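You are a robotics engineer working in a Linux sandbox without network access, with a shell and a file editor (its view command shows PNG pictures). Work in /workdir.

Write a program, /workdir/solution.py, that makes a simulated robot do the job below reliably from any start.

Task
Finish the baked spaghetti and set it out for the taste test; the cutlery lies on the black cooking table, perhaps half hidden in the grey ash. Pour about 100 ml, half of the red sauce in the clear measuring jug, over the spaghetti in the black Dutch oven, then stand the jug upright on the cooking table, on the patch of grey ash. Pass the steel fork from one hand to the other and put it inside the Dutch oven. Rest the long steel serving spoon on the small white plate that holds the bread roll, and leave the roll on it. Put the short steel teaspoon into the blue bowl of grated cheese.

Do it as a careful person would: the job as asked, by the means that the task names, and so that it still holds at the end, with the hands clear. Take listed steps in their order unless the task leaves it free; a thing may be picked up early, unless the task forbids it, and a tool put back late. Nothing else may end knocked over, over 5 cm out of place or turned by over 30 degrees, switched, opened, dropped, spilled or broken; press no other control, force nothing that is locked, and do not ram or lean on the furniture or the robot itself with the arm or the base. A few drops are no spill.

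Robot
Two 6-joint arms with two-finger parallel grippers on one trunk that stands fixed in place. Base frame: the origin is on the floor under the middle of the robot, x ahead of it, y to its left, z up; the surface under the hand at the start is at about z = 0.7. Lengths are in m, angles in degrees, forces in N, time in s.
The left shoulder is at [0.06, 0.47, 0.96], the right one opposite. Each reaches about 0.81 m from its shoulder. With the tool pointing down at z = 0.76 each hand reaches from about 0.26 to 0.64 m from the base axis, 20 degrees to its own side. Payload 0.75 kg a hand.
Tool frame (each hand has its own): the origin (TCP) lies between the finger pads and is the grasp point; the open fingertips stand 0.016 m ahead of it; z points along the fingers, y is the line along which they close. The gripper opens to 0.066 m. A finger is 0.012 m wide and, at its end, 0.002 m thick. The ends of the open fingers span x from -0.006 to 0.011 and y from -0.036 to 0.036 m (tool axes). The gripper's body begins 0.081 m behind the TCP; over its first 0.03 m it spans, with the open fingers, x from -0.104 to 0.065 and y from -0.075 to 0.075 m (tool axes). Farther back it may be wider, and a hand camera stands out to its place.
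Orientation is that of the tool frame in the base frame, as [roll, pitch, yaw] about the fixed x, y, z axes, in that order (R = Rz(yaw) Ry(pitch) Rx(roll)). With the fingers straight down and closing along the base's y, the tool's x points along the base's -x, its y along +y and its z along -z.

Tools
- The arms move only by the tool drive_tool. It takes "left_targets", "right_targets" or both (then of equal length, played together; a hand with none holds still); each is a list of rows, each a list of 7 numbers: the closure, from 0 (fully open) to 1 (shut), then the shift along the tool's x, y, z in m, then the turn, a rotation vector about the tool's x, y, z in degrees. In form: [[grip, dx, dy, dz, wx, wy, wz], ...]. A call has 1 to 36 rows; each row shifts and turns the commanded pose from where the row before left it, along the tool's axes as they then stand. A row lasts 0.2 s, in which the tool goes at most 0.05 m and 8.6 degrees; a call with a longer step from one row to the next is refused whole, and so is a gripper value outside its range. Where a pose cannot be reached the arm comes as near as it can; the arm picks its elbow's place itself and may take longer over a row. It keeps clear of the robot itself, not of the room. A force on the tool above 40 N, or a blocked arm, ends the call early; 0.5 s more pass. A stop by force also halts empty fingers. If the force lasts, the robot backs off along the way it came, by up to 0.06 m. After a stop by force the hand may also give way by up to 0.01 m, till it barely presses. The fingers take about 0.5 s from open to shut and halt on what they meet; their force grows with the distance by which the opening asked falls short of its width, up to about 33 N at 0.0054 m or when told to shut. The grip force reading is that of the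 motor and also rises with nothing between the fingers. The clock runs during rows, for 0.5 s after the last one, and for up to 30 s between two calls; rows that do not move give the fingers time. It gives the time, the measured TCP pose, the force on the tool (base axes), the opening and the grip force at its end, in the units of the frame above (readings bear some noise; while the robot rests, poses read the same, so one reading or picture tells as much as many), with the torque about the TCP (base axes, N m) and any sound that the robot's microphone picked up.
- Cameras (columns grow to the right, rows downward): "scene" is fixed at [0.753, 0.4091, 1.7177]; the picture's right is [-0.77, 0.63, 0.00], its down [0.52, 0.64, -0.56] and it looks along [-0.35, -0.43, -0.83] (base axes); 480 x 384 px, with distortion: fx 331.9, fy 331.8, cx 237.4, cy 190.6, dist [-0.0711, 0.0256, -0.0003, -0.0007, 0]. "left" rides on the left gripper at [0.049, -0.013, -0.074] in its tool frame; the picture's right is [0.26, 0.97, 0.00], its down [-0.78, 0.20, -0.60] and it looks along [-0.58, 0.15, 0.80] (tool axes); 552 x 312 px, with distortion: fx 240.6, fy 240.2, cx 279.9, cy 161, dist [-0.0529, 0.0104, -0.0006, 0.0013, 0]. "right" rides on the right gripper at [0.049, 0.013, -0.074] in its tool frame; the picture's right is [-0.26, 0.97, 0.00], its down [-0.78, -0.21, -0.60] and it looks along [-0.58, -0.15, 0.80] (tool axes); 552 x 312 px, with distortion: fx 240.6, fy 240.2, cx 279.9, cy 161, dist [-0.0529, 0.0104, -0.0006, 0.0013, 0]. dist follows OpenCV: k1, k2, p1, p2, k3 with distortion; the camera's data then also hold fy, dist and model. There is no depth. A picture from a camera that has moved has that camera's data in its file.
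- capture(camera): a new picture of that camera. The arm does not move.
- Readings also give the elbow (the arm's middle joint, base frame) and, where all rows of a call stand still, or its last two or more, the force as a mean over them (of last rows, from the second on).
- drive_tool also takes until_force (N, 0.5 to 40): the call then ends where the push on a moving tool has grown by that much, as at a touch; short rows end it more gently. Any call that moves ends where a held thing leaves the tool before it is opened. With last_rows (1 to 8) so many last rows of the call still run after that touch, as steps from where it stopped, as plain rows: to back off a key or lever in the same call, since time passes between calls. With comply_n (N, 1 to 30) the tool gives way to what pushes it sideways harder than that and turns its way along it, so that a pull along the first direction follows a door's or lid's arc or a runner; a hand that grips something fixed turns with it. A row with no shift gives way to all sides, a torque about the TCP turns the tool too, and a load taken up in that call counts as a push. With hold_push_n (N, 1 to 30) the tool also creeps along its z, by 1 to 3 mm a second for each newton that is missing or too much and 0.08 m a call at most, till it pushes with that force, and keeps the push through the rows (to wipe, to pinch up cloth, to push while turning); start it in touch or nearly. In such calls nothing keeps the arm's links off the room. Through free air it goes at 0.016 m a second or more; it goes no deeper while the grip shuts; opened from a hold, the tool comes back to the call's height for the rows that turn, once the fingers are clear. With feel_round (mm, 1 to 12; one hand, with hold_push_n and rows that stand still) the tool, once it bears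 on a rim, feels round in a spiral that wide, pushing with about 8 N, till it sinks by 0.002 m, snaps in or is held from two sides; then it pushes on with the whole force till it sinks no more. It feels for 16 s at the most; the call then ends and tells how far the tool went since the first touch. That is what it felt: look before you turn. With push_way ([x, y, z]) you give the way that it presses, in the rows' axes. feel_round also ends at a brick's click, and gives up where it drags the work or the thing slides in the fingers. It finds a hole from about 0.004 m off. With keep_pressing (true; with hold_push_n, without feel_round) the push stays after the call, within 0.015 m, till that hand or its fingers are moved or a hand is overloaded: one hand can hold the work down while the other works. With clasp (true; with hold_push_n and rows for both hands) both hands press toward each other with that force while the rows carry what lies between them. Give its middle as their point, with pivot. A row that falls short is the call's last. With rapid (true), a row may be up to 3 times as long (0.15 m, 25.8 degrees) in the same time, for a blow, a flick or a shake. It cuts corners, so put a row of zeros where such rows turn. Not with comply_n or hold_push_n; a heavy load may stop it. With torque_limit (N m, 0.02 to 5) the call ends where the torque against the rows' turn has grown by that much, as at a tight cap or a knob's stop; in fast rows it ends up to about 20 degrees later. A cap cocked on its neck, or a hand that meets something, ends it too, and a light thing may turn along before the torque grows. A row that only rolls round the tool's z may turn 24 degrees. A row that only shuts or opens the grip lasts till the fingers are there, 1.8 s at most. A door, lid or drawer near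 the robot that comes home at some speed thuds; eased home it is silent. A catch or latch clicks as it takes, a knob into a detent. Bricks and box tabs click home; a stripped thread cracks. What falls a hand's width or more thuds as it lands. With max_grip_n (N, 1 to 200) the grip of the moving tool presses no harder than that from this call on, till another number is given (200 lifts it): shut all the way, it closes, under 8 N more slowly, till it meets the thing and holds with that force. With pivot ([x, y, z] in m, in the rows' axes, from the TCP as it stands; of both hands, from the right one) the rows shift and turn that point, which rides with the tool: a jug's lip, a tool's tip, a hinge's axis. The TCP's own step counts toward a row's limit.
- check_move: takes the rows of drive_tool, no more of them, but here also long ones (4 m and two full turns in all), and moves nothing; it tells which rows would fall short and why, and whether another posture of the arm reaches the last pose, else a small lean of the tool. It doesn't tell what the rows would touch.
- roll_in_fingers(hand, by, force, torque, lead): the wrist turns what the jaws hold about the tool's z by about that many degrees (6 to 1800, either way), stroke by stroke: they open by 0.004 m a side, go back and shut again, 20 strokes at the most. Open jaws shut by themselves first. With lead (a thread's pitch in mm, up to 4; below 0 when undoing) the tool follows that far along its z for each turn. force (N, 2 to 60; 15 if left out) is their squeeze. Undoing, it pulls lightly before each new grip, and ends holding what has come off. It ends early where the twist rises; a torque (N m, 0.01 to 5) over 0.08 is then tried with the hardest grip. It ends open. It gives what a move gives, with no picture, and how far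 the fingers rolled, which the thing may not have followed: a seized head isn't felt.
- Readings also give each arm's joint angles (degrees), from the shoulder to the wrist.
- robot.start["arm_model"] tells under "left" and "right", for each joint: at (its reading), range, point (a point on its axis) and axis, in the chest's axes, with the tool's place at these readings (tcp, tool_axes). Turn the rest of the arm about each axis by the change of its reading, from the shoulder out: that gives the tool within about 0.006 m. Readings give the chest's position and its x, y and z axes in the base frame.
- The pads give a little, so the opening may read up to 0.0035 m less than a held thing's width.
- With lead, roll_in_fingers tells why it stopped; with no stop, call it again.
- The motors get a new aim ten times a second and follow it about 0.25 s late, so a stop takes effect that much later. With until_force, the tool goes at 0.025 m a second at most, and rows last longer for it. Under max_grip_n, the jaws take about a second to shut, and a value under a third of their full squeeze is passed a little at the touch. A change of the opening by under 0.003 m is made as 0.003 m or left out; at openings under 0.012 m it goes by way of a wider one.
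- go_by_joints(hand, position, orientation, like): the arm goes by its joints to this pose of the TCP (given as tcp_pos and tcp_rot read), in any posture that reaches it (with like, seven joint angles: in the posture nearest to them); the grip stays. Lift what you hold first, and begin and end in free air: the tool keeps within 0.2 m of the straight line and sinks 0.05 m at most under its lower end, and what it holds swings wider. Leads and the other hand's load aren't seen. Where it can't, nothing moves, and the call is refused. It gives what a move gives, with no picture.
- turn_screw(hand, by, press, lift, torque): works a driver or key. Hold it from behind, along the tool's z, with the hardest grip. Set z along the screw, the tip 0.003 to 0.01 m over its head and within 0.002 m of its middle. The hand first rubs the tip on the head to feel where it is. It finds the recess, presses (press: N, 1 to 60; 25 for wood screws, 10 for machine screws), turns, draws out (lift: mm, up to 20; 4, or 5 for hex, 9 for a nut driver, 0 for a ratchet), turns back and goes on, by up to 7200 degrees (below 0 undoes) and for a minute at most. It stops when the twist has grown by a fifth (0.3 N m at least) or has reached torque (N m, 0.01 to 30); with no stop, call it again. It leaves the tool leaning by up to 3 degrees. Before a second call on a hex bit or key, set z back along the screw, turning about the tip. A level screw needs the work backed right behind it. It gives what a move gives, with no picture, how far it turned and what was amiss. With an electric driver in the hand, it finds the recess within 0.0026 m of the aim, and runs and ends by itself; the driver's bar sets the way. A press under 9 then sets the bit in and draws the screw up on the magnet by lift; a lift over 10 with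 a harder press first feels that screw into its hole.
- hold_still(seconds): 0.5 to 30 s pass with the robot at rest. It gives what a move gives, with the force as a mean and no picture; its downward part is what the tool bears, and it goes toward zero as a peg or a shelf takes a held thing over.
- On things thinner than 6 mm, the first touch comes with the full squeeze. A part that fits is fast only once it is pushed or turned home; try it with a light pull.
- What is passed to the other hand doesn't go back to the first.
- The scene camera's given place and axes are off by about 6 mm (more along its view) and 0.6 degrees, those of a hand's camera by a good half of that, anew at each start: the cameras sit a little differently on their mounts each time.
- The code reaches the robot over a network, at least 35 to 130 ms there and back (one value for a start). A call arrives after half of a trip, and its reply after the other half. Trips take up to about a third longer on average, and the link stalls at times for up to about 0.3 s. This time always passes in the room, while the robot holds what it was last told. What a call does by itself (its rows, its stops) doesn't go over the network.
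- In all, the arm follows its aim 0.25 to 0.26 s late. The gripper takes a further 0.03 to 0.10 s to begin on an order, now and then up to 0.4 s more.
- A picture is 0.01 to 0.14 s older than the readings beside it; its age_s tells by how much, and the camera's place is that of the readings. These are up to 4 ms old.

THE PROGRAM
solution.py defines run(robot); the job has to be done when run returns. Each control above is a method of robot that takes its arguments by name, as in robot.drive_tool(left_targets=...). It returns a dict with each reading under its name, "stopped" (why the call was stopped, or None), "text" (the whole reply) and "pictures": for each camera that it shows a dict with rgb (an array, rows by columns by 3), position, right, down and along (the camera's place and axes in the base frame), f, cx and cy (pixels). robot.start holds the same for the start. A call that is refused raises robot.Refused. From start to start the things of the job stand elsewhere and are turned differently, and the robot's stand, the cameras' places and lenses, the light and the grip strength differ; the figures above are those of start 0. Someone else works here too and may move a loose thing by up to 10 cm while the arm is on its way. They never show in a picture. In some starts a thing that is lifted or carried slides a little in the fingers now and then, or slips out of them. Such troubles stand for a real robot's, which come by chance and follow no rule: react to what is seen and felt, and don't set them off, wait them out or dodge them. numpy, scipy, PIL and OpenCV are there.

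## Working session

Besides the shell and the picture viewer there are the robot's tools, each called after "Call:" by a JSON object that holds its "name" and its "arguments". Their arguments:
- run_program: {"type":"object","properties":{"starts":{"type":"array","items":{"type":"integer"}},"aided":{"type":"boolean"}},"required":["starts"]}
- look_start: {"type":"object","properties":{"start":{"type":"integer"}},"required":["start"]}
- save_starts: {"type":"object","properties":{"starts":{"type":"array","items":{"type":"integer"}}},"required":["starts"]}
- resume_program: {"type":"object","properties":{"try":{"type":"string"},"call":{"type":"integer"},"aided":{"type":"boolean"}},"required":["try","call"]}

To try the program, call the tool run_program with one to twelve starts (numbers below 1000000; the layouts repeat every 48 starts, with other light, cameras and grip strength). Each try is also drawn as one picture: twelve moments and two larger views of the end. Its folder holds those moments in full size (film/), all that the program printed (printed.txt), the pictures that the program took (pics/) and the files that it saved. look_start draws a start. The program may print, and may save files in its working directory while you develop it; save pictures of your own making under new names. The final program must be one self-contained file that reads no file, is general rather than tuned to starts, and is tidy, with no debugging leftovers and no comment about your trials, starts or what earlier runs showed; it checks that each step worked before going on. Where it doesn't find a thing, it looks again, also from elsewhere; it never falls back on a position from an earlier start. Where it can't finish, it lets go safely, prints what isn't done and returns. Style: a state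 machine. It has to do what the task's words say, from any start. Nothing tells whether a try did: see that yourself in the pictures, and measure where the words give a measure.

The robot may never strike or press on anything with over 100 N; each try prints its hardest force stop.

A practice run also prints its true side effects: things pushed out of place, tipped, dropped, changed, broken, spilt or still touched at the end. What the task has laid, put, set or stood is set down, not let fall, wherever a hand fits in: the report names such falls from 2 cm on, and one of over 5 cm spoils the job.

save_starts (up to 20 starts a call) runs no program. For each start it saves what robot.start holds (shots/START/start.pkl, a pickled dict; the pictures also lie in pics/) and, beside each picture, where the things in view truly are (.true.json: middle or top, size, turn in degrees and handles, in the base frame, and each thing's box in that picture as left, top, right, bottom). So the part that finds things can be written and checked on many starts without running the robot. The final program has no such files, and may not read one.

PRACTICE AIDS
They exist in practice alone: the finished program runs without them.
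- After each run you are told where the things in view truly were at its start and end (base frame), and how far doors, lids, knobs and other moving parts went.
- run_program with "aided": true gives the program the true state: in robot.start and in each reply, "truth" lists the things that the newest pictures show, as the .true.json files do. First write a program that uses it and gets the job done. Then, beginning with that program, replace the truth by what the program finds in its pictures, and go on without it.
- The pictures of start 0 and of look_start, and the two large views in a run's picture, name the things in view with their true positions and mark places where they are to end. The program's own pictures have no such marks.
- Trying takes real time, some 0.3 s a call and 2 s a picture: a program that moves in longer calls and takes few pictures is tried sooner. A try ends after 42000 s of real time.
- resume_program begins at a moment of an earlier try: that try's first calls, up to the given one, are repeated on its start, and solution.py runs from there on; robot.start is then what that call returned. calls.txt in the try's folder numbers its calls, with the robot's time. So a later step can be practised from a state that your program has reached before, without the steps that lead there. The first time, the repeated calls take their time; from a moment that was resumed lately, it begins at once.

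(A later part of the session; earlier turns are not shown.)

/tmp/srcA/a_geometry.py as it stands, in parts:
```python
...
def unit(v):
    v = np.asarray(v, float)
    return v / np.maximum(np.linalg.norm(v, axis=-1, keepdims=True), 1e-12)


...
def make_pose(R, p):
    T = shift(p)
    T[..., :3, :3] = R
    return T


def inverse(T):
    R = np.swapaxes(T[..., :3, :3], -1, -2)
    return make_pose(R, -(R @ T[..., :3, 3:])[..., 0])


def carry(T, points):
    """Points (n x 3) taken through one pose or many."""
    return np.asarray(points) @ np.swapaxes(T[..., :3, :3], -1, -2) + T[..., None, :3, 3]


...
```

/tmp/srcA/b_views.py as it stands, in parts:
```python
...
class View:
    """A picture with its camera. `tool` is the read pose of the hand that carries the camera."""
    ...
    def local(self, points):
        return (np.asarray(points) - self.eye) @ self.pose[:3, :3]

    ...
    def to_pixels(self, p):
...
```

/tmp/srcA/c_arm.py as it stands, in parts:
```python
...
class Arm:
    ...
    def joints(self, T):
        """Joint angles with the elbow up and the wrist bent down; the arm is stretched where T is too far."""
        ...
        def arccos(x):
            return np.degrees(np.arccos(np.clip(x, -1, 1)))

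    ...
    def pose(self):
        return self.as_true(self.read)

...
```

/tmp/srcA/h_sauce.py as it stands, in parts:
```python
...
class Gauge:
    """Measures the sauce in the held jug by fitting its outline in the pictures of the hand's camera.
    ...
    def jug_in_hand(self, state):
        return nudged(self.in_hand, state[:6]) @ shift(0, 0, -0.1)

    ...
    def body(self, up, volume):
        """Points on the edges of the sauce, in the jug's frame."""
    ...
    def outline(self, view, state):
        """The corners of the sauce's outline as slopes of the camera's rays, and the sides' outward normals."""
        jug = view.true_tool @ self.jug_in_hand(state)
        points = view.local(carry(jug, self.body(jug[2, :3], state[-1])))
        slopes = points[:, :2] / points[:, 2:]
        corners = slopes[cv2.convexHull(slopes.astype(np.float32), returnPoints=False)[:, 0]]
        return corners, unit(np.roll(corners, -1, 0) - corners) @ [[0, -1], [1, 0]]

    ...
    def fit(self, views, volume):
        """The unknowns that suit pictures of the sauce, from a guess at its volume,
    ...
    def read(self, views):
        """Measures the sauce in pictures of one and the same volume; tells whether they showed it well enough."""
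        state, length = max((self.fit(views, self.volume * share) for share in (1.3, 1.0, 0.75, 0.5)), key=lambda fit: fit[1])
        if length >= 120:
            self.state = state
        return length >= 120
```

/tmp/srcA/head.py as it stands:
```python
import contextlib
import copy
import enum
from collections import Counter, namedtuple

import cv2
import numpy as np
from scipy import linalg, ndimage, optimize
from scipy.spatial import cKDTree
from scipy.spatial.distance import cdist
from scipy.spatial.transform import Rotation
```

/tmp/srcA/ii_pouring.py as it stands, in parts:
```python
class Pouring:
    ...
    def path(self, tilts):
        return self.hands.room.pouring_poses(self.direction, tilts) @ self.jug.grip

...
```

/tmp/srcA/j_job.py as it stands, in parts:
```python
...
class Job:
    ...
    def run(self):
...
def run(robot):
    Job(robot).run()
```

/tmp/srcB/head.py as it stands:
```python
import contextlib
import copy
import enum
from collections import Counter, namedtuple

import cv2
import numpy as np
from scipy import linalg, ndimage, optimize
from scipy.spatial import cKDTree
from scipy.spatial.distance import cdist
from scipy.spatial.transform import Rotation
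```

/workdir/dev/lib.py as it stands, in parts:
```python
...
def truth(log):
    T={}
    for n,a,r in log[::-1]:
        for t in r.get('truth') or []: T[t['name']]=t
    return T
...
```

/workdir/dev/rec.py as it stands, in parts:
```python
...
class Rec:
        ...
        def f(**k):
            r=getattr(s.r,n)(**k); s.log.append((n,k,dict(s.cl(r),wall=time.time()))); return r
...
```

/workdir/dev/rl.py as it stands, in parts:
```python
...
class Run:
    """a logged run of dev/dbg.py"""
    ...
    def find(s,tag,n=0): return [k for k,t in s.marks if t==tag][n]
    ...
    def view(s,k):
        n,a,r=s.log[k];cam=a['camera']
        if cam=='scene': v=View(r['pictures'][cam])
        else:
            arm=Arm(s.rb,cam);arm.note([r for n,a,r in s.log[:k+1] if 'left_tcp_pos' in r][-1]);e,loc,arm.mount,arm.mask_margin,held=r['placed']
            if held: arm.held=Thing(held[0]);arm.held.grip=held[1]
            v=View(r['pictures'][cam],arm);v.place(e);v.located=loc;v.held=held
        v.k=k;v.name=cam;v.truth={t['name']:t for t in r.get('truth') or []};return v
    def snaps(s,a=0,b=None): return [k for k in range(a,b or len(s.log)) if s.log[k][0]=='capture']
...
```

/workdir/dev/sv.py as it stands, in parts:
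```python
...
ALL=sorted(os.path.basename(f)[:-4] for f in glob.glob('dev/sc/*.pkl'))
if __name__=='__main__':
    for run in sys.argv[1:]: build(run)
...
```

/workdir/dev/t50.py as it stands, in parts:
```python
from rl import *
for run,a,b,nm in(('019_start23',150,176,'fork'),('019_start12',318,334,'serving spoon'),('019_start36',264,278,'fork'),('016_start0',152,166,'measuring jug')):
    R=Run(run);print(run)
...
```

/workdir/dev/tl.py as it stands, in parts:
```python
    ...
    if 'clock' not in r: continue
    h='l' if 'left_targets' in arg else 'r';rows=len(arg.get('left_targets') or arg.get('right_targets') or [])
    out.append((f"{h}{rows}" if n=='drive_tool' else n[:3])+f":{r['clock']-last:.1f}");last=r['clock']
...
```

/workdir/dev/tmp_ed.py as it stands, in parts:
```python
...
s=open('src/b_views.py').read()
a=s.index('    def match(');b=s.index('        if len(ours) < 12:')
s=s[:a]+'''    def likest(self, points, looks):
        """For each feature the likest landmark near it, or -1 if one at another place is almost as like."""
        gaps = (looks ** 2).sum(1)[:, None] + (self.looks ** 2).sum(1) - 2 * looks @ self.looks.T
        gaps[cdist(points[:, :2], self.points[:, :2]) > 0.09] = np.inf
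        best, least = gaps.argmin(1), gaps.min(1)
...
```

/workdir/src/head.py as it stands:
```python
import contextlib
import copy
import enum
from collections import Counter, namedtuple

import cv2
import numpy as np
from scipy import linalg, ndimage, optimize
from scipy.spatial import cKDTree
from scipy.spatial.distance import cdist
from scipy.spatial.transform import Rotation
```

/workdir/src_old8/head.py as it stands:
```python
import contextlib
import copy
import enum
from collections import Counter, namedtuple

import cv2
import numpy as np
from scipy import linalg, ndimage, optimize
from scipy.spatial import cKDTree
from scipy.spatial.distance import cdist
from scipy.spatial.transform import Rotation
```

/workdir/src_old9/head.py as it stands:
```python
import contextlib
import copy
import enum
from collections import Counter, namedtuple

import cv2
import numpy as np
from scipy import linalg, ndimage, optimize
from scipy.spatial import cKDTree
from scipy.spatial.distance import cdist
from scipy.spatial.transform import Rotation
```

```bash
cd /workdir/dev && export OMP_NUM_THREADS=1 OPENBLAS_NUM_THREADS=1; python3 - <<'E'
from rl import *
R=Run('030_start107')
ims=[R.log[k][2]['pictures']['right']['rgb'] for k in (65,68)]
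R2=Run('030_start118');ks=[k for k in R2.snaps(R2.find('>pour'),R2.find('<pour')) if R2.log[k][1]['camera']=='right']
ims2=[R2.log[k][2]['pictures']['right']['rgb'] for k in ks[:2]]
cv2.imwrite('v.png',np.vstack([np.hstack(ims),np.hstack(ims2)])[...,::-1])
# rows of the stopped carry
arms,m=R.arms(53);a=arms[1]
rows=np.array(R.log[54][1]['right_targets']);T=a.read.copy();Q=[a.joints(T)];P=[T[:3,3]]
for r in rows:
    T=T@make_pose(Rotation.from_rotvec(r[4:],degrees=True).as_matrix(),r[1:4]);Q.append(a.joints(T));P.append(T[:3,3])
for q,p in zip(Q,P): print(np.round(q).astype(int),np.round(p*1e3).astype(int))
print(R.log[54][2]['text'][:900])
E
```

```text
[ 67  33  83   1  64 -22] [248 -24 850]
[ 66  33  82   1  65 -23] [256 -25 857]
[ 65  32  79   1  68 -24] [267 -25 871]
[ 63  32  75   1  72 -26] [284 -25 893]
[ 61  36  70   1  77 -27] [300 -28 888]
[ 60  37  64   0  82 -29] [318 -27 909]
[ 58  38  57   0  87 -31] [335 -26 930]
[ 57  40  50   0  92 -32] [351 -25 948]
[ 56  43  43   0  97 -33] [363 -25 963]
[ 55  45  38   0 100 -32] [372 -26 973]
[ 54  40  41   0  99 -28] [374 -37 996]
[ 53  38  44   0  98 -24] [377 -45 998]
[ 52  37  47   0  97 -20] [380 -54 999]
[ 51  35  49   0  96 -16] [ 383  -64 1000]
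[ 51  33  52   0  95 -12] [ 386  -73 1001]
[50 32 55  0 94 -8] [ 388  -83 1002]
[49 30 58  0 92 -4] [ 390  -93 1002]
[48 28 60  0 91  0] [ 391 -103 1003]
[47 27 63  0 90  4] [ 392 -113 1003]
[46 25 66  0 89  8] [ 393 -124 1003]
[45 23 69  0 88 12] [ 393 -134 1003]
[44 21 72  0 87 16] [ 393 -145 1002]
[43 20 74  0 86 20] [ 392 -155 1001]
[43 18 77  0 85 24] [ 391 -166 1001]
[42 16 80  0 84 28] [ 389 -177  999]
[41 15 82  0 83 31] [ 388 -184  999]
[41 15 83  0 82 32] [ 387 -187  994]
clock: 100.4
left_tcp_pos: [0.266, 0.4683, 1.1282]
left_tcp_rot: [-179.6, 0.0, 178.4]
left_force: [0.8, -0.3, -0.5]
left_ft_torque: [-0.02, 0.09, 0.0]
left_gripper_width: 0.0659
left_grip_force: 0.0
left_joint angles: [0.1, -27.3, 0.0, 103.0, 0.4, 104.4, -1.5]
left_elbow: [-0.0252, 0.4699, 1.254]
right_tcp_pos: [0.3713, -0.0352, 0.992]
right_tcp_rot: [178.6, -0.1, -98.1]
right_force: [-21.0, -28.5, -13.9]
right_ft_torque: [0.33, 0.16, -0.01]
right_gripper_width: 0.0474
right_grip_force: 30.9
right_joint angles: [54.0, 40.6, 0.0, 41.2, 1.2, 99.0, -27.8]
right_elbow: [0.2011, -0.2751, 1.1491]
right joints allow a turn about the tool's z of: [200.0, -140.0]
chest position: [0.0002, 0.0, 0.9601]
chest axes: [[1.0, 0.0, 0.0], [0.0, 1.0, 0.0], [0.0, 0.0, 1.0]]
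stops so far: 1, the hardest at 40 N
stopped in row 12 (right hand): the force on the tool passed its limit at 40 N (the readings are f
```

View /workdir/dev/v.png

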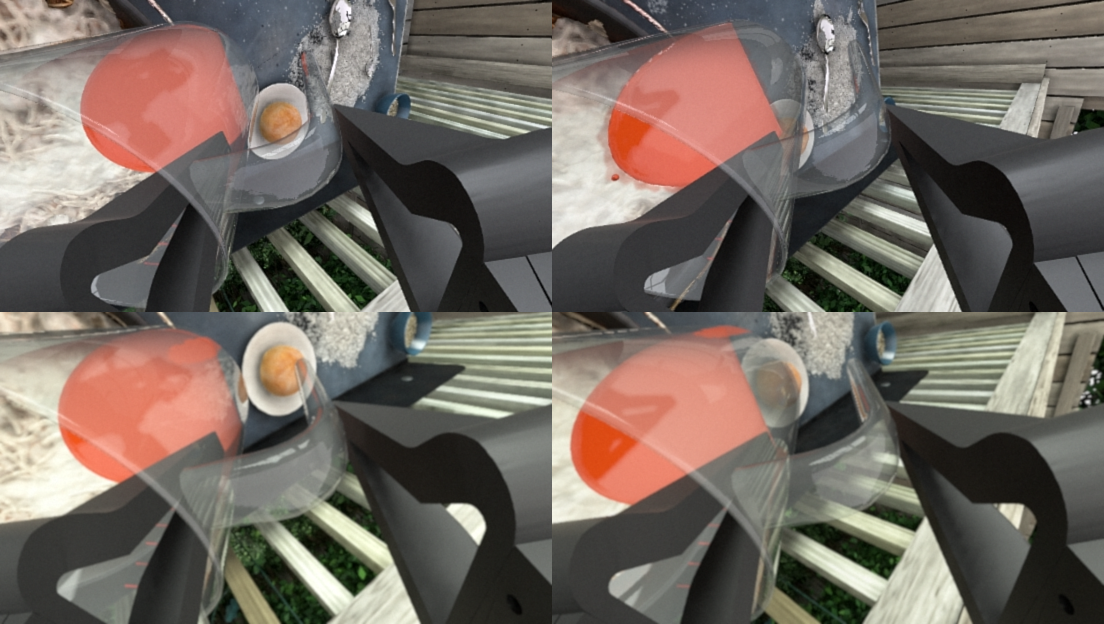

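```bash
cd /workdir/dev && export OMP_NUM_THREADS=1 OPENBLAS_NUM_THREADS=1; python3 - <<'E'
from rl import *
R=Run('030_start107')
print([t for t in R.log[34][2]['truth'] if 'jug' in t['name']])
def pic(R,k): return R.log[k][2]['pictures'][R.log[k][1]['camera']]['rgb']
R2=Run('030_start99');k2=R2.snaps(R2.find('>take_jug'),R2.find('<take_jug'))
k3=R2.snaps(R2.find('>stand_jug'),R2.find('<stand_jug'))
cv2.imwrite('v.png',np.vstack([np.hstack([pic(R,42),pic(R,74)]),np.hstack([pic(R2,k2[-1]),pic(R2,k3[0])])])[...,::-1])
E
grep -l "left" ../runs/02[2-9]*/printed.txt ../runs/030*/printed.txt | while read f; do echo -n "$(echo $f | cut -d/ -f3 | sed 's/_start/:/') $(grep -o 'keep [0-9]*' $f | cut -d' ' -f2); "; done
```

```text
[{'name': 'measuring jug', 'centre': [0.315, -0.03, 0.772], 'size': [0.173, 0.12, 0.145], 'yaw': 180.0, 'tilt': 0, 'foot_top_z': [0.7, 0.845], 'handles': [[0.235, -0.03, 0.78]]}]
022:1 108; 022:10 107; 022:11 107; 022:13 97; 022:14 102; 022:29 109; 022:3 108; 022:41 107; 022:5 108; 022:7 99; 022:8 106; 022:9 108; 027:53 108; 027:55 107; 027:57 99; 027:63 110; 027:64 110; 027:65 108; 027:67 108; 027:72 99; 027:73 109; 027:81 108; 027:83 108; 027:89 109; 028:116 98; 028:117 110; 028:118 107; 028:123 109; 028:124 109; 028:126 107; 028:127 107; 028:128 107; 028:130 94; 028:133 106; 028:134 98; 028:135 106; 029:130 98; 029:136 107; 029:138 107; 029:139 105; 029:140 96; 029:141 109; 029:142 107; 029:143 98; 029:63 94; 029:66 108; 029:72 105; 029:81 108; 030:100 99; 030:102 107; 030:104 109; 030:107 46; 030:118 106; 030:122 106; 030:133 107; 030:141 101; 030:142 108; 030:66 108; 030:98 108; 030:99 106; 
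```

View /workdir/dev/v.png

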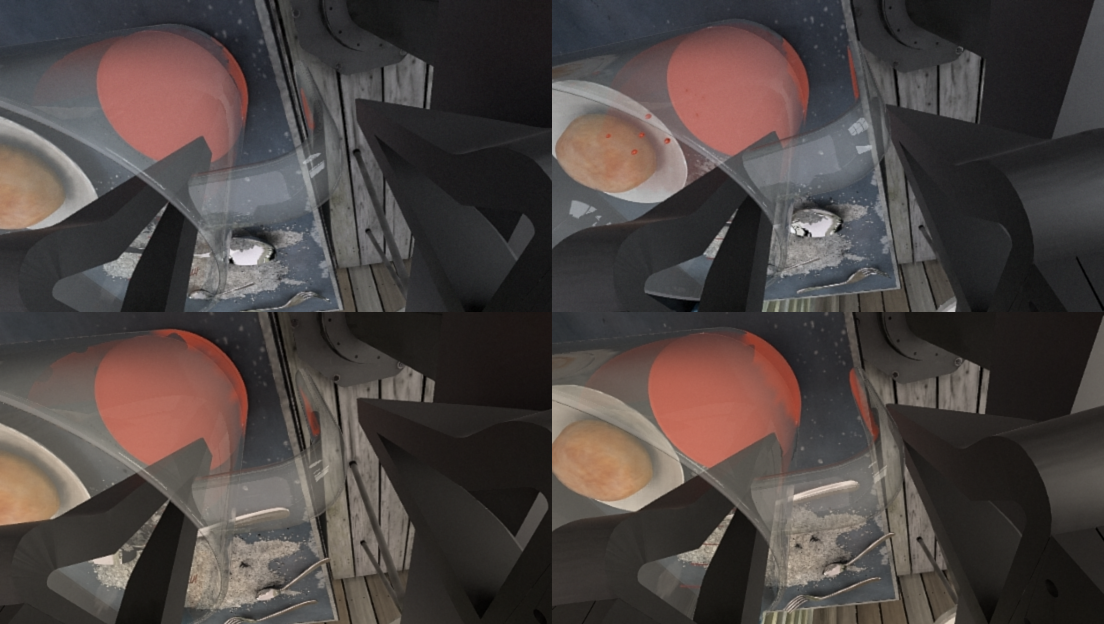

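```bash
cd /workdir/dev && export OMP_NUM_THREADS=1 OPENBLAS_NUM_THREADS=1; cat > t81.py <<'E'
from rl import *
def test(run,spreads,draw=False):
    R=Run(run);a=[k for k,t in R.marks if t=='>pour'][-1];b=R.find('<pour',-1)
    ks=[k for k in R.snaps(a,b) if R.log[k][1]['camera']=='right'];V=[R.view(k) for k in ks[:2]]
    grip=R.log[a][2]['things']['jug'][1];o=run[2:]+' '+str([v.truth.get('measuring jug',{}).get('tilt') for v in V])+str([int(v.located) for v in V])
    for sp in spreads:
        g=Gauge(grip,200.);g.SPREAD=np.r_[np.array(sp[:3])/1e3,np.radians(sp[3:]),200.]
        fits=[g.fit(V,200*s) for s in (1.3,1,.75,.5)];st,l=max(fits,key=lambda f:f[1])
        o+=f' | {st[-1]:.0f} L{l} {np.round(st[:3]*1e3).astype(int)}{np.round(np.degrees(st[3:6])).astype(int)}'
        if draw:
            ims=[]
            for v in V:
                im=v.rgb.copy();c,_=g.outline(v,st);p=v.to_pixels(np.c_[c,np.ones(len(c))]);cv2.polylines(im,[np.round(p).astype(np.int32)],True,(0,255,0),1);ims.append(im)
            D.append(np.hstack(ims))
    print(o)
D=[]
S=[(3,2.5,3,2,2,1),(6,3,8,3,5,2),(12,5,15,6,10,4)]
for i,r in enumerate(sys.argv[1:]): test(r,S,i==0)
cv2.imwrite('v.png',np.vstack(D)[...,::-1])
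E
python3 t81.py 030_start107 030_start118 030_start99 030_start100 030_start141 030_start66 029_start63 028_start130
```

```text
0_start107 [37, 55][1, 1] | 129 L184 [-1  1  0][-1  0  0] | 132 L184 [-2  1  1][-1  1  0] | 125 L180 [-2  1 -1][-1  0  0]
0_start118 [35, 53][0, 1] | 209 L344 [0 1 4][-1 -1  0] | 212 L344 [0 0 5][-1  0  0] | 212 L344 [-1  0  5][-1  0  0]
0_start99 [34, 52][1, 1] | 208 L296 [0 1 1][0 0 0] | 209 L300 [0 1 1][0 0 0] | 208 L296 [0 1 1][0 0 0]
0_start100 [37, 55][1, 1] | 199 L292 [-1  3  5][ 0 -1  0] | 202 L304 [-1  2  6][ 0 -1  0] | 202 L304 [-1  3  6][ 0 -1  0]
0_start141 [35, 53][1, 1] | 201 L308 [0 3 0][1 0 0] | 200 L312 [ 0  3 -1][1 0 0] | 199 L308 [ 0  4 -2][1 0 0]
0_start66 [34, 52][1, 1] | 211 L352 [1 0 2][-1 -1  0] | 213 L352 [1 0 3][-1 -1  0] | 213 L352 [1 0 4][-1 -1  0]
9_start63 [37, 55][1, 1] | 192 L248 [1 6 7][ 0 -1  0] | 200 L248 [ 1  3 11][-1 -1  0] | 200 L252 [ 1  3 11][-1 -1  0]
8_start130 [34, 54][1, 0] | 192 L164 [-3  4  2][2 1 0] | 201 L144 [-2  3  6][0 0 0] | 200 L164 [-2  3  5][0 0 0]
```

View /workdir/dev/v.png

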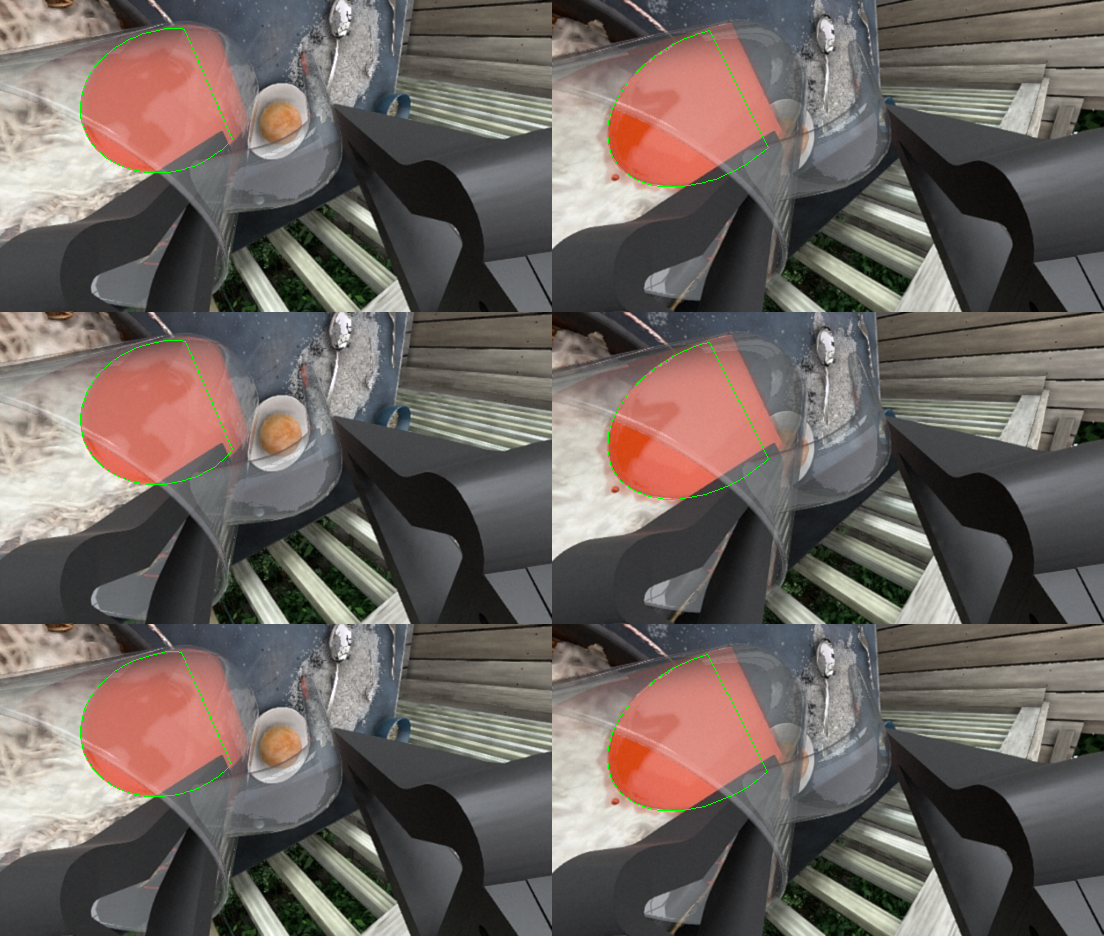

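```bash
cd /workdir/dev && export OMP_NUM_THREADS=1 OPENBLAS_NUM_THREADS=1; cat > t82.py <<'E'
from rl import *
import time
def prep(run):
    R=Run(run);a=[k for k,t in R.marks if t=='>pour'][-1];b=R.find('<pour',-1)
    ks=[k for k in R.snaps(a,b) if R.log[k][1]['camera']=='right'];V=[R.view(k) for k in ks[:2]]
    return V,R.log[a][2]['things']['jug'][1]
if __name__=='__main__':
  V,grip=prep(sys.argv[1]);res=[]
  for dz in (0,8,16):
    for dy in (0,6,12):
      for rx in (0,):
        g=Gauge(grip,200.);g.SPREAD=np.r_[np.array([6,4,8])/1e3,np.radians([3,3,2]),200.];g.state[:6]=[0,dy/1e3,dz/1e3,np.radians(rx),0,0]
        t=time.process_time();st,l=g.fit(V,200);res.append((l,st,g))
        print(dy,dz,f'{st[-1]:.0f} L{l} {np.round(st[:3]*1e3).astype(int)}{np.round(np.degrees(st[3:6])).astype(int)} {time.process_time()-t:.1f}s')
  l,st,g=max(res,key=lambda r:r[0]);ims=[]
  for v in V:
    im=v.rgb.copy();c,_=g.outline(v,st);p=v.to_pixels(np.c_[c,np.ones(len(c))]);cv2.polylines(im,[np.round(p).astype(np.int32)],True,(0,255,0),1);ims.append(im)
  cv2.imwrite('v.png',np.hstack(ims)[...,::-1])
  print(np.round(inverse(grip),3))
E
python3 t82.py 030_start107
```

```text
0 0 191 L172 [-1  6  9][0 1 0] 0.3s
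6 0 189 L168 [-1  7  7][0 1 0] 0.3s
12 0 178 L188 [-1 10  2][1 0 0] 0.3s
0 8 193 L180 [-1  5 11][0 1 0] 0.3s
6 8 190 L168 [-1  6  8][0 1 0] 0.3s
12 8 182 L180 [-1  9  4][1 0 0] 0.3s
0 16 197 L148 [-2  4 13][-1  1  0] 0.3s
6 16 191 L172 [-1  6  9][0 1 0] 0.3s
12 16 189 L160 [-1  7  8][0 1 0] 0.3s
[[ 0.   1.  -0.   0. ]
 [ 1.  -0.   0.  -0.1]
 [ 0.  -0.  -1.   0.1]
 [ 0.   0.   0.   1. ]]
```

View /workdir/dev/v.png

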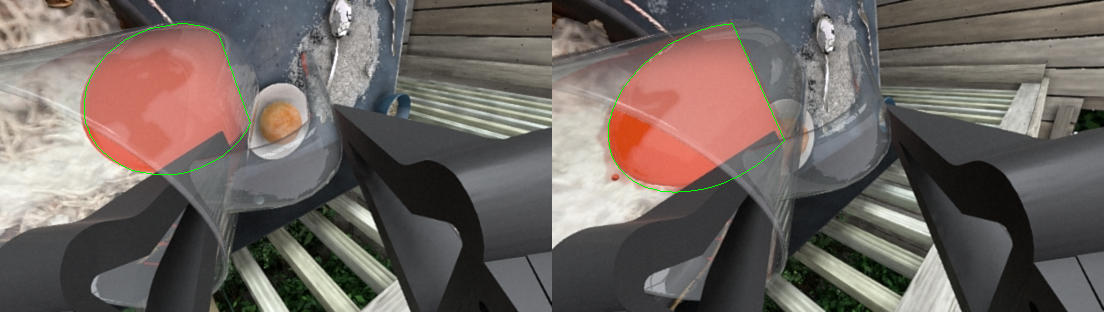

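```bash
cd /workdir/dev && export OMP_NUM_THREADS=1 OPENBLAS_NUM_THREADS=1; cat > mkg.py <<'E'
from rl import *
import glob,pickle,os
D={}
for d in sorted(glob.glob('../runs/02[789]_*')+glob.glob('../runs/030_*')+glob.glob('../runs/019_*')):
    run=os.path.basename(d)
    try:
        R=Run(run);a=[k for k,t in R.marks if t=='>pour'][-1];b=R.find('<pour',-1)
    except Exception as e: print(run,e);continue
    ks=[k for k in R.snaps(a,b) if R.log[k][1]['camera']=='right'];V=[]
    for k in ks:
        try: v=R.view(k)
        except Exception as e: print(run,repr(e));break
        V.append(dict(rgb=v.rgb,open=v.open_view>0.99,pose=v.pose,tool=v.true_tool,K=v.K,loc=v.located,truth=v.truth.get('measuring jug'),pic={n:x for n,x in R.log[k][2]['pictures']['right'].items() if n!='rgb'}))
    if V: D[run]=(V,R.log[a][2]['things']['jug'][1])
pickle.dump(D,open('gauge.pkl','wb'));print(len(D))
E
python3 mkg.py; sed -n 1,110p ../src/b_views.py
```

```text
54
# ------------------------------------------------------------------ pictures

# Ranges of log(red / green), log(green / blue), their difference and the brightness.
COLOURS = {
    "sauce": [(0.38, 3.0), (-0.2, 1.5), (0.18, 3.0), (0.15, 1.0)],
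    "bread": [(0.16, 0.7), (0.14, 0.9), (-0.4, 0.16), (0.25, 1.0)],
    "blue": [(-1.0, -0.10), (-0.35, 0.25), (-1.0, -0.12), (0.05, 1.0)],
    "cheese": [(-0.1, 0.25), (0.08, 0.5), (-0.4, 0.0), (0.15, 0.55)],
    "pale": [(-0.12, 0.25), (-0.15, 0.3), (-0.25, 0.15), (0.30, 1.0)],
    "slate": [(-0.4, -0.02), (-0.35, 0.15), (-0.25, 0.15), (0.05, 0.45)],
}


class View:
    """A picture with its camera. `tool` is the read pose of the hand that carries the camera."""

    def __init__(self, picture, arm=None):
        self.rgb = np.asarray(picture["rgb"])
        self.height, self.width = self.rgb.shape[:2]
        self.K = np.array([[picture["f"], 0, picture["cx"]],
                           [0, picture.get("fy", picture["f"]), picture["cy"]], [0, 0, 1.0]])
        self.dist = np.array(picture.get("dist", np.zeros(5)), float)
        u, _, vt = np.linalg.svd(np.array([picture["right"], picture["down"], picture["along"]]).T)
        camera = make_pose(u @ vt, picture["position"])
        self.arm = arm
        self.tool = arm.read.copy() if arm else camera
        self.open_view = arm.open_view() if arm else np.ones(self.rgb.shape[:2], np.float32)
        self.uncluttered = self.open_view
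        self.basis = arm.error_basis(self.tool) if arm else None
        self.place(self.basis @ arm.error_weights if arm else np.zeros(6))
        self.located = False
        self.colours, self.fields = {}, {}

    def place(self, error):
        """Takes the camera's carrier to be off its reading by `error`."""
        self.error = error
        self.true_tool = nudged(self.tool, error)
        self.pose = self.true_tool @ self.arm.mount if self.arm else self.true_tool
        self.eye = self.pose[:3, 3]

    def local(self, points):
        return (np.asarray(points) - self.eye) @ self.pose[:3, :3]

    def project(self, points):
        return self.to_pixels(self.local(points))

    def to_pixels(self, p):
        depth = np.maximum(p[..., 2], 1e-4)
        x, y = np.clip(p[..., 0] / depth, -3, 3), np.clip(p[..., 1] / depth, -3, 3)
        k1, k2, p1, p2, _ = self.dist
        r2 = x * x + y * y
        radial = 1 + k1 * r2 + k2 * r2 * r2
        u = x * radial + 2 * p1 * x * y + p2 * (r2 + 2 * x * x)
        v = y * radial + p1 * (r2 + 2 * y * y) + 2 * p2 * x * y
        return np.stack([self.K[0, 0] * u + self.K[0, 2], self.K[1, 1] * v + self.K[1, 2]], -1)

    def slopes(self, pixels):
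        pixels = np.asarray(pixels, float).reshape(-1, 1, 2)
        return cv2.undistortPoints(pixels, self.K, self.dist).reshape(-1, 2)

    def rays(self, pixels):
        s = self.slopes(pixels)
        return unit(np.c_[s, np.ones(len(s))] @ self.pose[:3, :3].T)

    def on_level(self, pixels, z):
        rays = self.rays(pixels)
        return self.eye + rays * ((z - self.eye[2]) / np.minimum(rays[:, 2], -1e-3))[:, None]

    def sample(self, image, points):
        """Values of an image of this view at the given points in space; 0 outside the picture."""
        return pick(image, self.project(points))

    def colour(self, name):
        """How well each pixel fits a colour, from -1 to 1; 0 where the view is hidden."""
        if name not in self.colours:
            rgb = cv2.GaussianBlur(self.rgb.astype(np.float32), (0, 0), 0.7) + 6
            warm, yellow = np.log(rgb[..., 0] / rgb[..., 1]), np.log(rgb[..., 1] / rgb[..., 2])
            values = np.stack([warm, yellow, warm - yellow, rgb.max(-1) / 400], -1)
            low, high = np.array(COLOURS[name], np.float32).T
            inside = np.minimum(values - low, high - values).min(-1)
            self.colours[name] = np.clip(inside / 0.04, -1, 1)
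        return self.colours[name] * self.uncluttered

    def edges(self, blur):
        if blur not in self.fields:
            self.fields[blur] = edge_field(self.rgb, self.uncluttered, blur)
        return self.fields[blur]

    def past(self, clouds):
        """Where the camera sees past the convex hulls of clouds of points, which are given in its own frame."""
        mask = np.ones(self.rgb.shape[:2], np.uint8)
        for cloud in clouds:
            cloud = cloud[cloud[:, 2] > 0.015]
            if len(cloud):
                cv2.fillConvexPoly(mask, cv2.convexHull(self.to_pixels(cloud).astype(np.int32)), 0)
        return mask

    def whole(self):
        """This view with all that the camera's own hand does not hide."""
        other = copy.copy(self)
        other.uncluttered, other.fields = self.open_view, {}
        return other

    def where(self, test):
        """The mask of the pixels that pass a test, which is given every other one of them."""
        pixels = np.stack(np.meshgrid(np.arange(0, self.width, 2), np.arange(0, self.height, 2)), -1) + 0.5
        passed = test(pixels).reshape(pixels.shape[:2]).astype(np.uint8)
        return cv2.resize(passed, (self.width, self.height), interpolation=cv2.INTER_NEAREST)

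    def downward(self):
```

```bash
cd /workdir/dev && export OMP_NUM_THREADS=1 OPENBLAS_NUM_THREADS=1; cat > gl.py <<'E'
from lib import *
import pickle,time
def load():
    D=pickle.load(open('gauge.pkl','rb'));out={}
    for run,(V,grip) in D.items():
        vs=[]
        for d in V:
            v=View(dict(d['pic'],rgb=d['rgb']));v.open_view=d['open'].astype(np.float32);v.pose=d['pose'];v.eye=v.pose[:3,3];v.true_tool=d['tool'];v.located=d['loc'];v.truth=d['truth'];vs.append(v)
        out[run]=(vs,grip)
    return out
def draw(g,V,st):
    ims=[]
    for v in V:
        im=v.rgb.copy();c,_=g.outline(v,st);p=v.to_pixels(np.c_[c,np.ones(len(c))]);cv2.polylines(im,[np.round(p*16).astype(np.int32)],True,(0,255,0),1,shift=4);ims.append(im[:260,:330])
    return np.hstack(ims)
E
cat > t83.py <<'E'
from gl import *
for run,(V,grip) in load().items():
    g=Gauge(grip,200.);ok=g.read(V[:2]);o=f'{run[1:].replace("_start",":"):7s} {g.volume:.0f} {np.round(g.state[:3]*1e3).astype(int)}'
    for v in V[:2]:
        if not v.truth: continue
        J=v.true_tool@inverse(grip);c=carry(J,[[.015,0,.0725]])[0];d=(np.array(v.truth['centre'])-c)@v.true_tool[:3,:3]
        o+=f' | {int(v.located)} true{np.round(d*1e3).astype(int)} dt{v.truth["tilt"]-np.degrees(np.arccos(J[2,2])):.1f}'
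    print(o)
E
python3 t83.py
```

```text
19:0    215 [-1  0  3] | 1 true[-4  2 -1] dt-0.4 | 1 true[-3  3 -1] dt-0.6
19:12   208 [0 1 4] | 1 true[-4  5  4] dt1.6 | 1 true[-4  5  6] dt1.3
19:18   211 [0 1 3] | 1 true[-1  1 -1] dt0.5 | 1 true[-1  1 -1] dt0.4
19:23   211 [-1  1  3] | 1 true[-7  0 -2] dt1.6 | 1 true[-7  0 -3] dt1.5
19:3    189 [0 4 8] | 1 true[ 1  4 11] dt3.9 | 1 true[ 1  5 11] dt3.4
19:36   214 [0 1 3] | 1 true[-2 -2 -3] dt-0.0 | 1 true[-2 -1 -5] dt0.3
27:53   210 [-1  1  4] | 1 true[-3  2  1] dt1.0 | 0 true[-2  2  2] dt1.1
27:55   209 [1 1 3] | 0 true[7 0 0] dt1.3 | 0 true[7 0 0] dt1.4
27:57   199 [0 4 5] | 1 true[5 1 2] dt3.3 | 1 true[5 3 2] dt3.5
27:63   213 [1 0 2] | 1 true[ 8  0 -4] dt-2.7 | 1 true[ 7  0 -3] dt-2.4
27:64   213 [2 0 3] | 1 true[3 7 4] dt0.6 | 1 true[3 7 4] dt0.2
27:65   210 [-1  1  2] | 1 true[ 5 -1 -1] dt-0.1 | 0 true[ 6 -1 -1] dt0.1
27:67   210 [-1  1  5] | 1 true[-1 -1  0] dt0.8 | 1 true[0 0 0] dt1.2
27:72   199 [0 4 4] | 1 true[-2  7 -2] dt2.5 | 0 true[-2  9  0] dt3.2
27:73   212 [0 0 3] | 1 true[2 7 6] dt0.9 | 1 true[2 5 7] dt1.0
27:81   211 [0 1 4] | 1 true[-2 -1 -3] dt0.2 | 1 true[-2  1 -4] dt0.6
27:83   211 [1 0 2] | 0 true[-3  5  1] dt0.7 | 0 true[-3  5  2] dt1.4
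27:89   212 [1 0 2] | 1 true[-4  8  4] dt1.2 | 1 true[-4  7  7] dt1.3
28:116  197 [-2  4  1] | 1 true[-1  0  0] dt1.5 | 1 true[-1  1  1] dt1.3
28:117  214 [0 0 3] | 1 true[ 1  2 -1] dt0.4 | 1 true[ 0  2 -1] dt0.5
28:118  209 [-1  1  5] | 1 true[-1 -2  1] dt1.7 | 1 true[ 0 -1  0] dt1.7
28:123  212 [0 0 1] | 1 true[ 1 -2 -4] dt0.3 | 1 true[ 2 -2 -3] dt0.2
28:124  211 [-1  1  3] | 0 true[-2 -2  0] dt1.1 | 0 true[-2  0 -1] dt0.3
28:126  210 [3 1 3] | 0 true[ 4 -1 -1] dt0.0 | 0 true[ 4  0 -1] dt-0.3
28:127  210 [1 1 4] | 1 true[2 7 3] dt0.5 | 1 true[3 6 6] dt-0.3
28:128  210 [-2  1  4] | 1 true[-2 -1  0] dt1.1 | 1 true[-1  0  0] dt0.6
28:130  192 [-3  4  2] | 1 true[4 2 2] dt1.3 | 0 true[4 2 7] dt2.6
28:133  209 [0 1 3] | 1 true[ 0 -1 -1] dt0.6 | 0 true[ 0  1 -2] dt0.4
28:134  198 [1 3 4] | 1 true[-4  5  4] dt1.9 | 1 true[-4  6  5] dt1.4
28:135  207 [-2  2  4] | 1 true[-1  3  1] dt2.1 | 0 true[-1  4  1] dt1.2
29:130  197 [-2  5  5] | 0 true[1 5 6] dt3.8 | 0 true[2 5 8] dt4.3
29:136  209 [1 1 4] | 0 true[-3  0 -1] dt0.4 | 0 true[-3  1  0] dt0.7
29:138  210 [1 1 4] | 1 true[ 0 -1  0] dt0.6 | 0 true[0 0 0] dt0.4
29:139  207 [-1  1  3] | 1 true[-5  3  3] dt1.2 | 1 true[-5  3  4] dt1.2
29:140  195 [0 5 6] | 1 true[-7  7 10] dt3.4 | 0 true[-6  7 11] dt3.0
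29:141  212 [1 1 3] | 1 true[-1 -2 -2] dt0.4 | 1 true[ 0  0 -2] dt0.4
29:142  209 [-2  1  4] | 1 true[ 7 -2  0] dt1.7 | 1 true[ 7  0 -1] dt1.3
29:143  197 [1 4 4] | 1 true[6 0 4] dt4.5 | 1 true[5 2 2] dt3.6
29:63   192 [1 6 7] | 1 true[8 1 9] dt3.2 | 1 true[8 2 9] dt3.1
29:66   211 [0 1 4] | 1 true[ 1  2 -1] dt0.8 | 1 true[0 1 0] dt0.2
29:72   207 [1 2 4] | 1 true[-1  4 -1] dt1.7 | 1 true[-2  7  0] dt2.5
29:81   211 [0 1 3] | 0 true[-3 -1 -3] dt0.6 | 1 true[-2  0 -4] dt0.3
30:100  199 [-1  3  5] | 1 true[1 5 6] dt3.7 | 1 true[2 4 7] dt3.4
30:102  210 [1 1 3] | 1 true[0 4 0] dt0.8 | 1 true[1 4 2] dt0.5
30:104  213 [0 0 2] | 1 true[0 3 0] dt0.7 | 1 true[0 3 1] dt1.4
30:107  129 [-1  1  0] | 1 true[ 0  6 10] dt3.5 | 1 true[ 0  5 15] dt3.4
30:118  209 [0 1 4] | 0 true[-1 -1  0] dt1.3 | 1 true[-1  0 -1] dt1.4
30:122  208 [0 1 3] | 1 true[-8  3  2] dt0.9 | 1 true[-8  3  2] dt1.3
30:133  210 [0 1 2] | 1 true[ 0  1 -2] dt-0.3 | 0 true[-1  1 -2] dt0.4
30:141  201 [0 3 0] | 1 true[-2 -1 -3] dt1.6 | 1 true[-2  0 -4] dt1.3
30:142  211 [0 0 4] | 1 true[ 7 -1 -1] dt0.6 | 1 true[ 7  0 -1] dt0.5
30:66   211 [1 0 2] | 1 true[1 0 0] dt0.5 | 1 true[ 1  1 -1] dt0.2
30:98   210 [2 1 5] | 1 true[-2 -2 -1] dt0.8 | 1 true[-3  0 -3] dt0.4
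30:99   208 [0 1 1] | 1 true[0 2 0] dt0.4 | 1 true[0 1 0] dt0.4
```

```bash
cd /workdir/dev && export OMP_NUM_THREADS=1 OPENBLAS_NUM_THREADS=1; cat > t84.py <<'E'
from gl import *
class G2(Gauge):
    def __init__(s,grip,vol,sp):
        super().__init__(grip,vol);s.state=np.r_[np.zeros(8),vol];s.SPREAD=np.r_[np.array(sp[:3])/1e3,np.radians(sp[3:]),200.]
    def outline(self, view, state):
        jug = view.true_tool @ self.jug_in_hand(state)
        up=Rotation.from_rotvec([state[6],state[7],0]).apply(jug[2,:3])
        points = view.local(carry(jug, self.body(up, state[-1])))
        slopes = points[:, :2] / points[:, 2:]
        corners = slopes[cv2.convexHull(slopes.astype(np.float32), returnPoints=False)[:, 0]]
        return corners, unit(np.roll(corners, -1, 0) - corners) @ [[0, -1], [1, 0]]
    def fit(self, views, state):
        def misses(state, borders):
            parts = []
            for view, border in zip(views, borders):
                corners, normals = self.outline(view, state)
                parts.append((border @ normals.T - (corners * normals).sum(1)).max(1) * view.K[0, 0])
            return parts
        def residuals(state, borders, scale):
            miss = np.concatenate(misses(state, borders))
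            softened = np.sign(miss) * scale * np.sqrt(np.log1p((miss / scale) ** 2))
            return np.r_[self.POINT_WEIGHT * softened, (state - self.state) / self.SPREAD]
        for reach in (20, 12, 6, 3):
            borders = [self.border(view, state, reach) for view in views]
            state = optimize.least_squares(residuals, state, args=(borders, reach / 3), x_scale=self.SPREAD, max_nfev=15).x
        return state, min(4 * (np.abs(miss) < 1).sum() for miss in misses(state, borders))
if __name__=='__main__':
  D=load();ims=[]
  for run in ('030_start107','029_start63','029_start140','030_start100','019_start3','028_start130','029_start143','030_start66','027_start63','030_start142'):
    V,grip=D[run];o=f'{run[1:].replace("_start",":"):7s}'
    for sp in ((4,4,8,2,2,1,.01,.01),(4,4,8,2,2,1,1.5,3),(4,4,8,4,2,1,3,6)):
        g=G2(grip,200.,sp);st,l=max((g.fit(V[:2],np.r_[0,dy,dz,np.zeros(5),200]) for dy,dz in((0,0),(.005,.01))),key=lambda f:f[1])
        o+=f' | {st[-1]:.0f} L{l} {np.round(st[:3]*1e3).astype(int)}{np.round(np.degrees(st[3:8])).astype(int)}'
    if len(ims)<4: ims.append(draw(g,V[:2],st))
    print(o)
  cv2.imwrite('v.png',np.vstack([np.hstack(ims[:2]),np.hstack(ims[2:])])[...,::-1])
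E
python3 t84.py
```

```text
30:107  | 191 L176 [-1  6  9][0 0 0 0 0] | 189 L168 [-2  5  8][-1  1  0  1 -1] | 188 L192 [-2  3  8][-2  1  0  1 -2]
29:63   | 199 L248 [ 1  3 11][-1 -1  0  0  0] | 198 L272 [ 0  3 10][-1  0  0  1 -1] | 195 L280 [0 1 8][-3  0  0  2 -2]
29:140  | 200 L300 [0 4 8][-1  0  0  0  0] | 198 L300 [-1  3  7][-1  0  0  1 -1] | 194 L312 [-1  2  5][-3  1  0  1 -2]
30:100  | 201 L304 [-1  3  6][ 0 -1  0  0  0] | 200 L316 [-2  2  5][-1  0  0  0 -1] | 199 L316 [-2  1  4][-2  0  0  1 -2]
19:3    | 198 L368 [-1  1 12][-4  0  0  0  0] | 203 L372 [-1  2 15][-2  0  0  0  2] | 201 L364 [-1  1 14][-3  0  0  0  1]
28:130  | 200 L148 [-2  3  5][0 0 0 0 0] | 199 L152 [-2  2  5][ 0  1  0  1 -1] | 198 L148 [-3  2  4][ 0  1  0  2 -1]
29:143  | 198 L220 [1 4 4][ 0 -1  0  0  0] | 196 L224 [0 3 3][-1  0  0  1 -1] | 194 L232 [0 2 2][-2  0  0  1 -2]
30:66   | 213 L356 [1 0 3][-1 -1  0  0  0] | 214 L356 [0 0 4][-1 -1  0  0  0] | 213 L352 [0 0 4][-1 -1  0  1  0]
27:63   | 215 L304 [ 1 -1  3][2 0 0 0 0] | 212 L312 [ 0 -2  1][ 1  0  0  0 -1] | 212 L308 [ 0 -2  1][ 2  0  0  0 -1]
30:142  | 215 L388 [ 0 -1  5][-1 -2  0  0  0] | 215 L384 [0 0 5][-1 -2  0  0  1] | 215 L384 [-1  0  5][-1 -1  0  0  0]
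```

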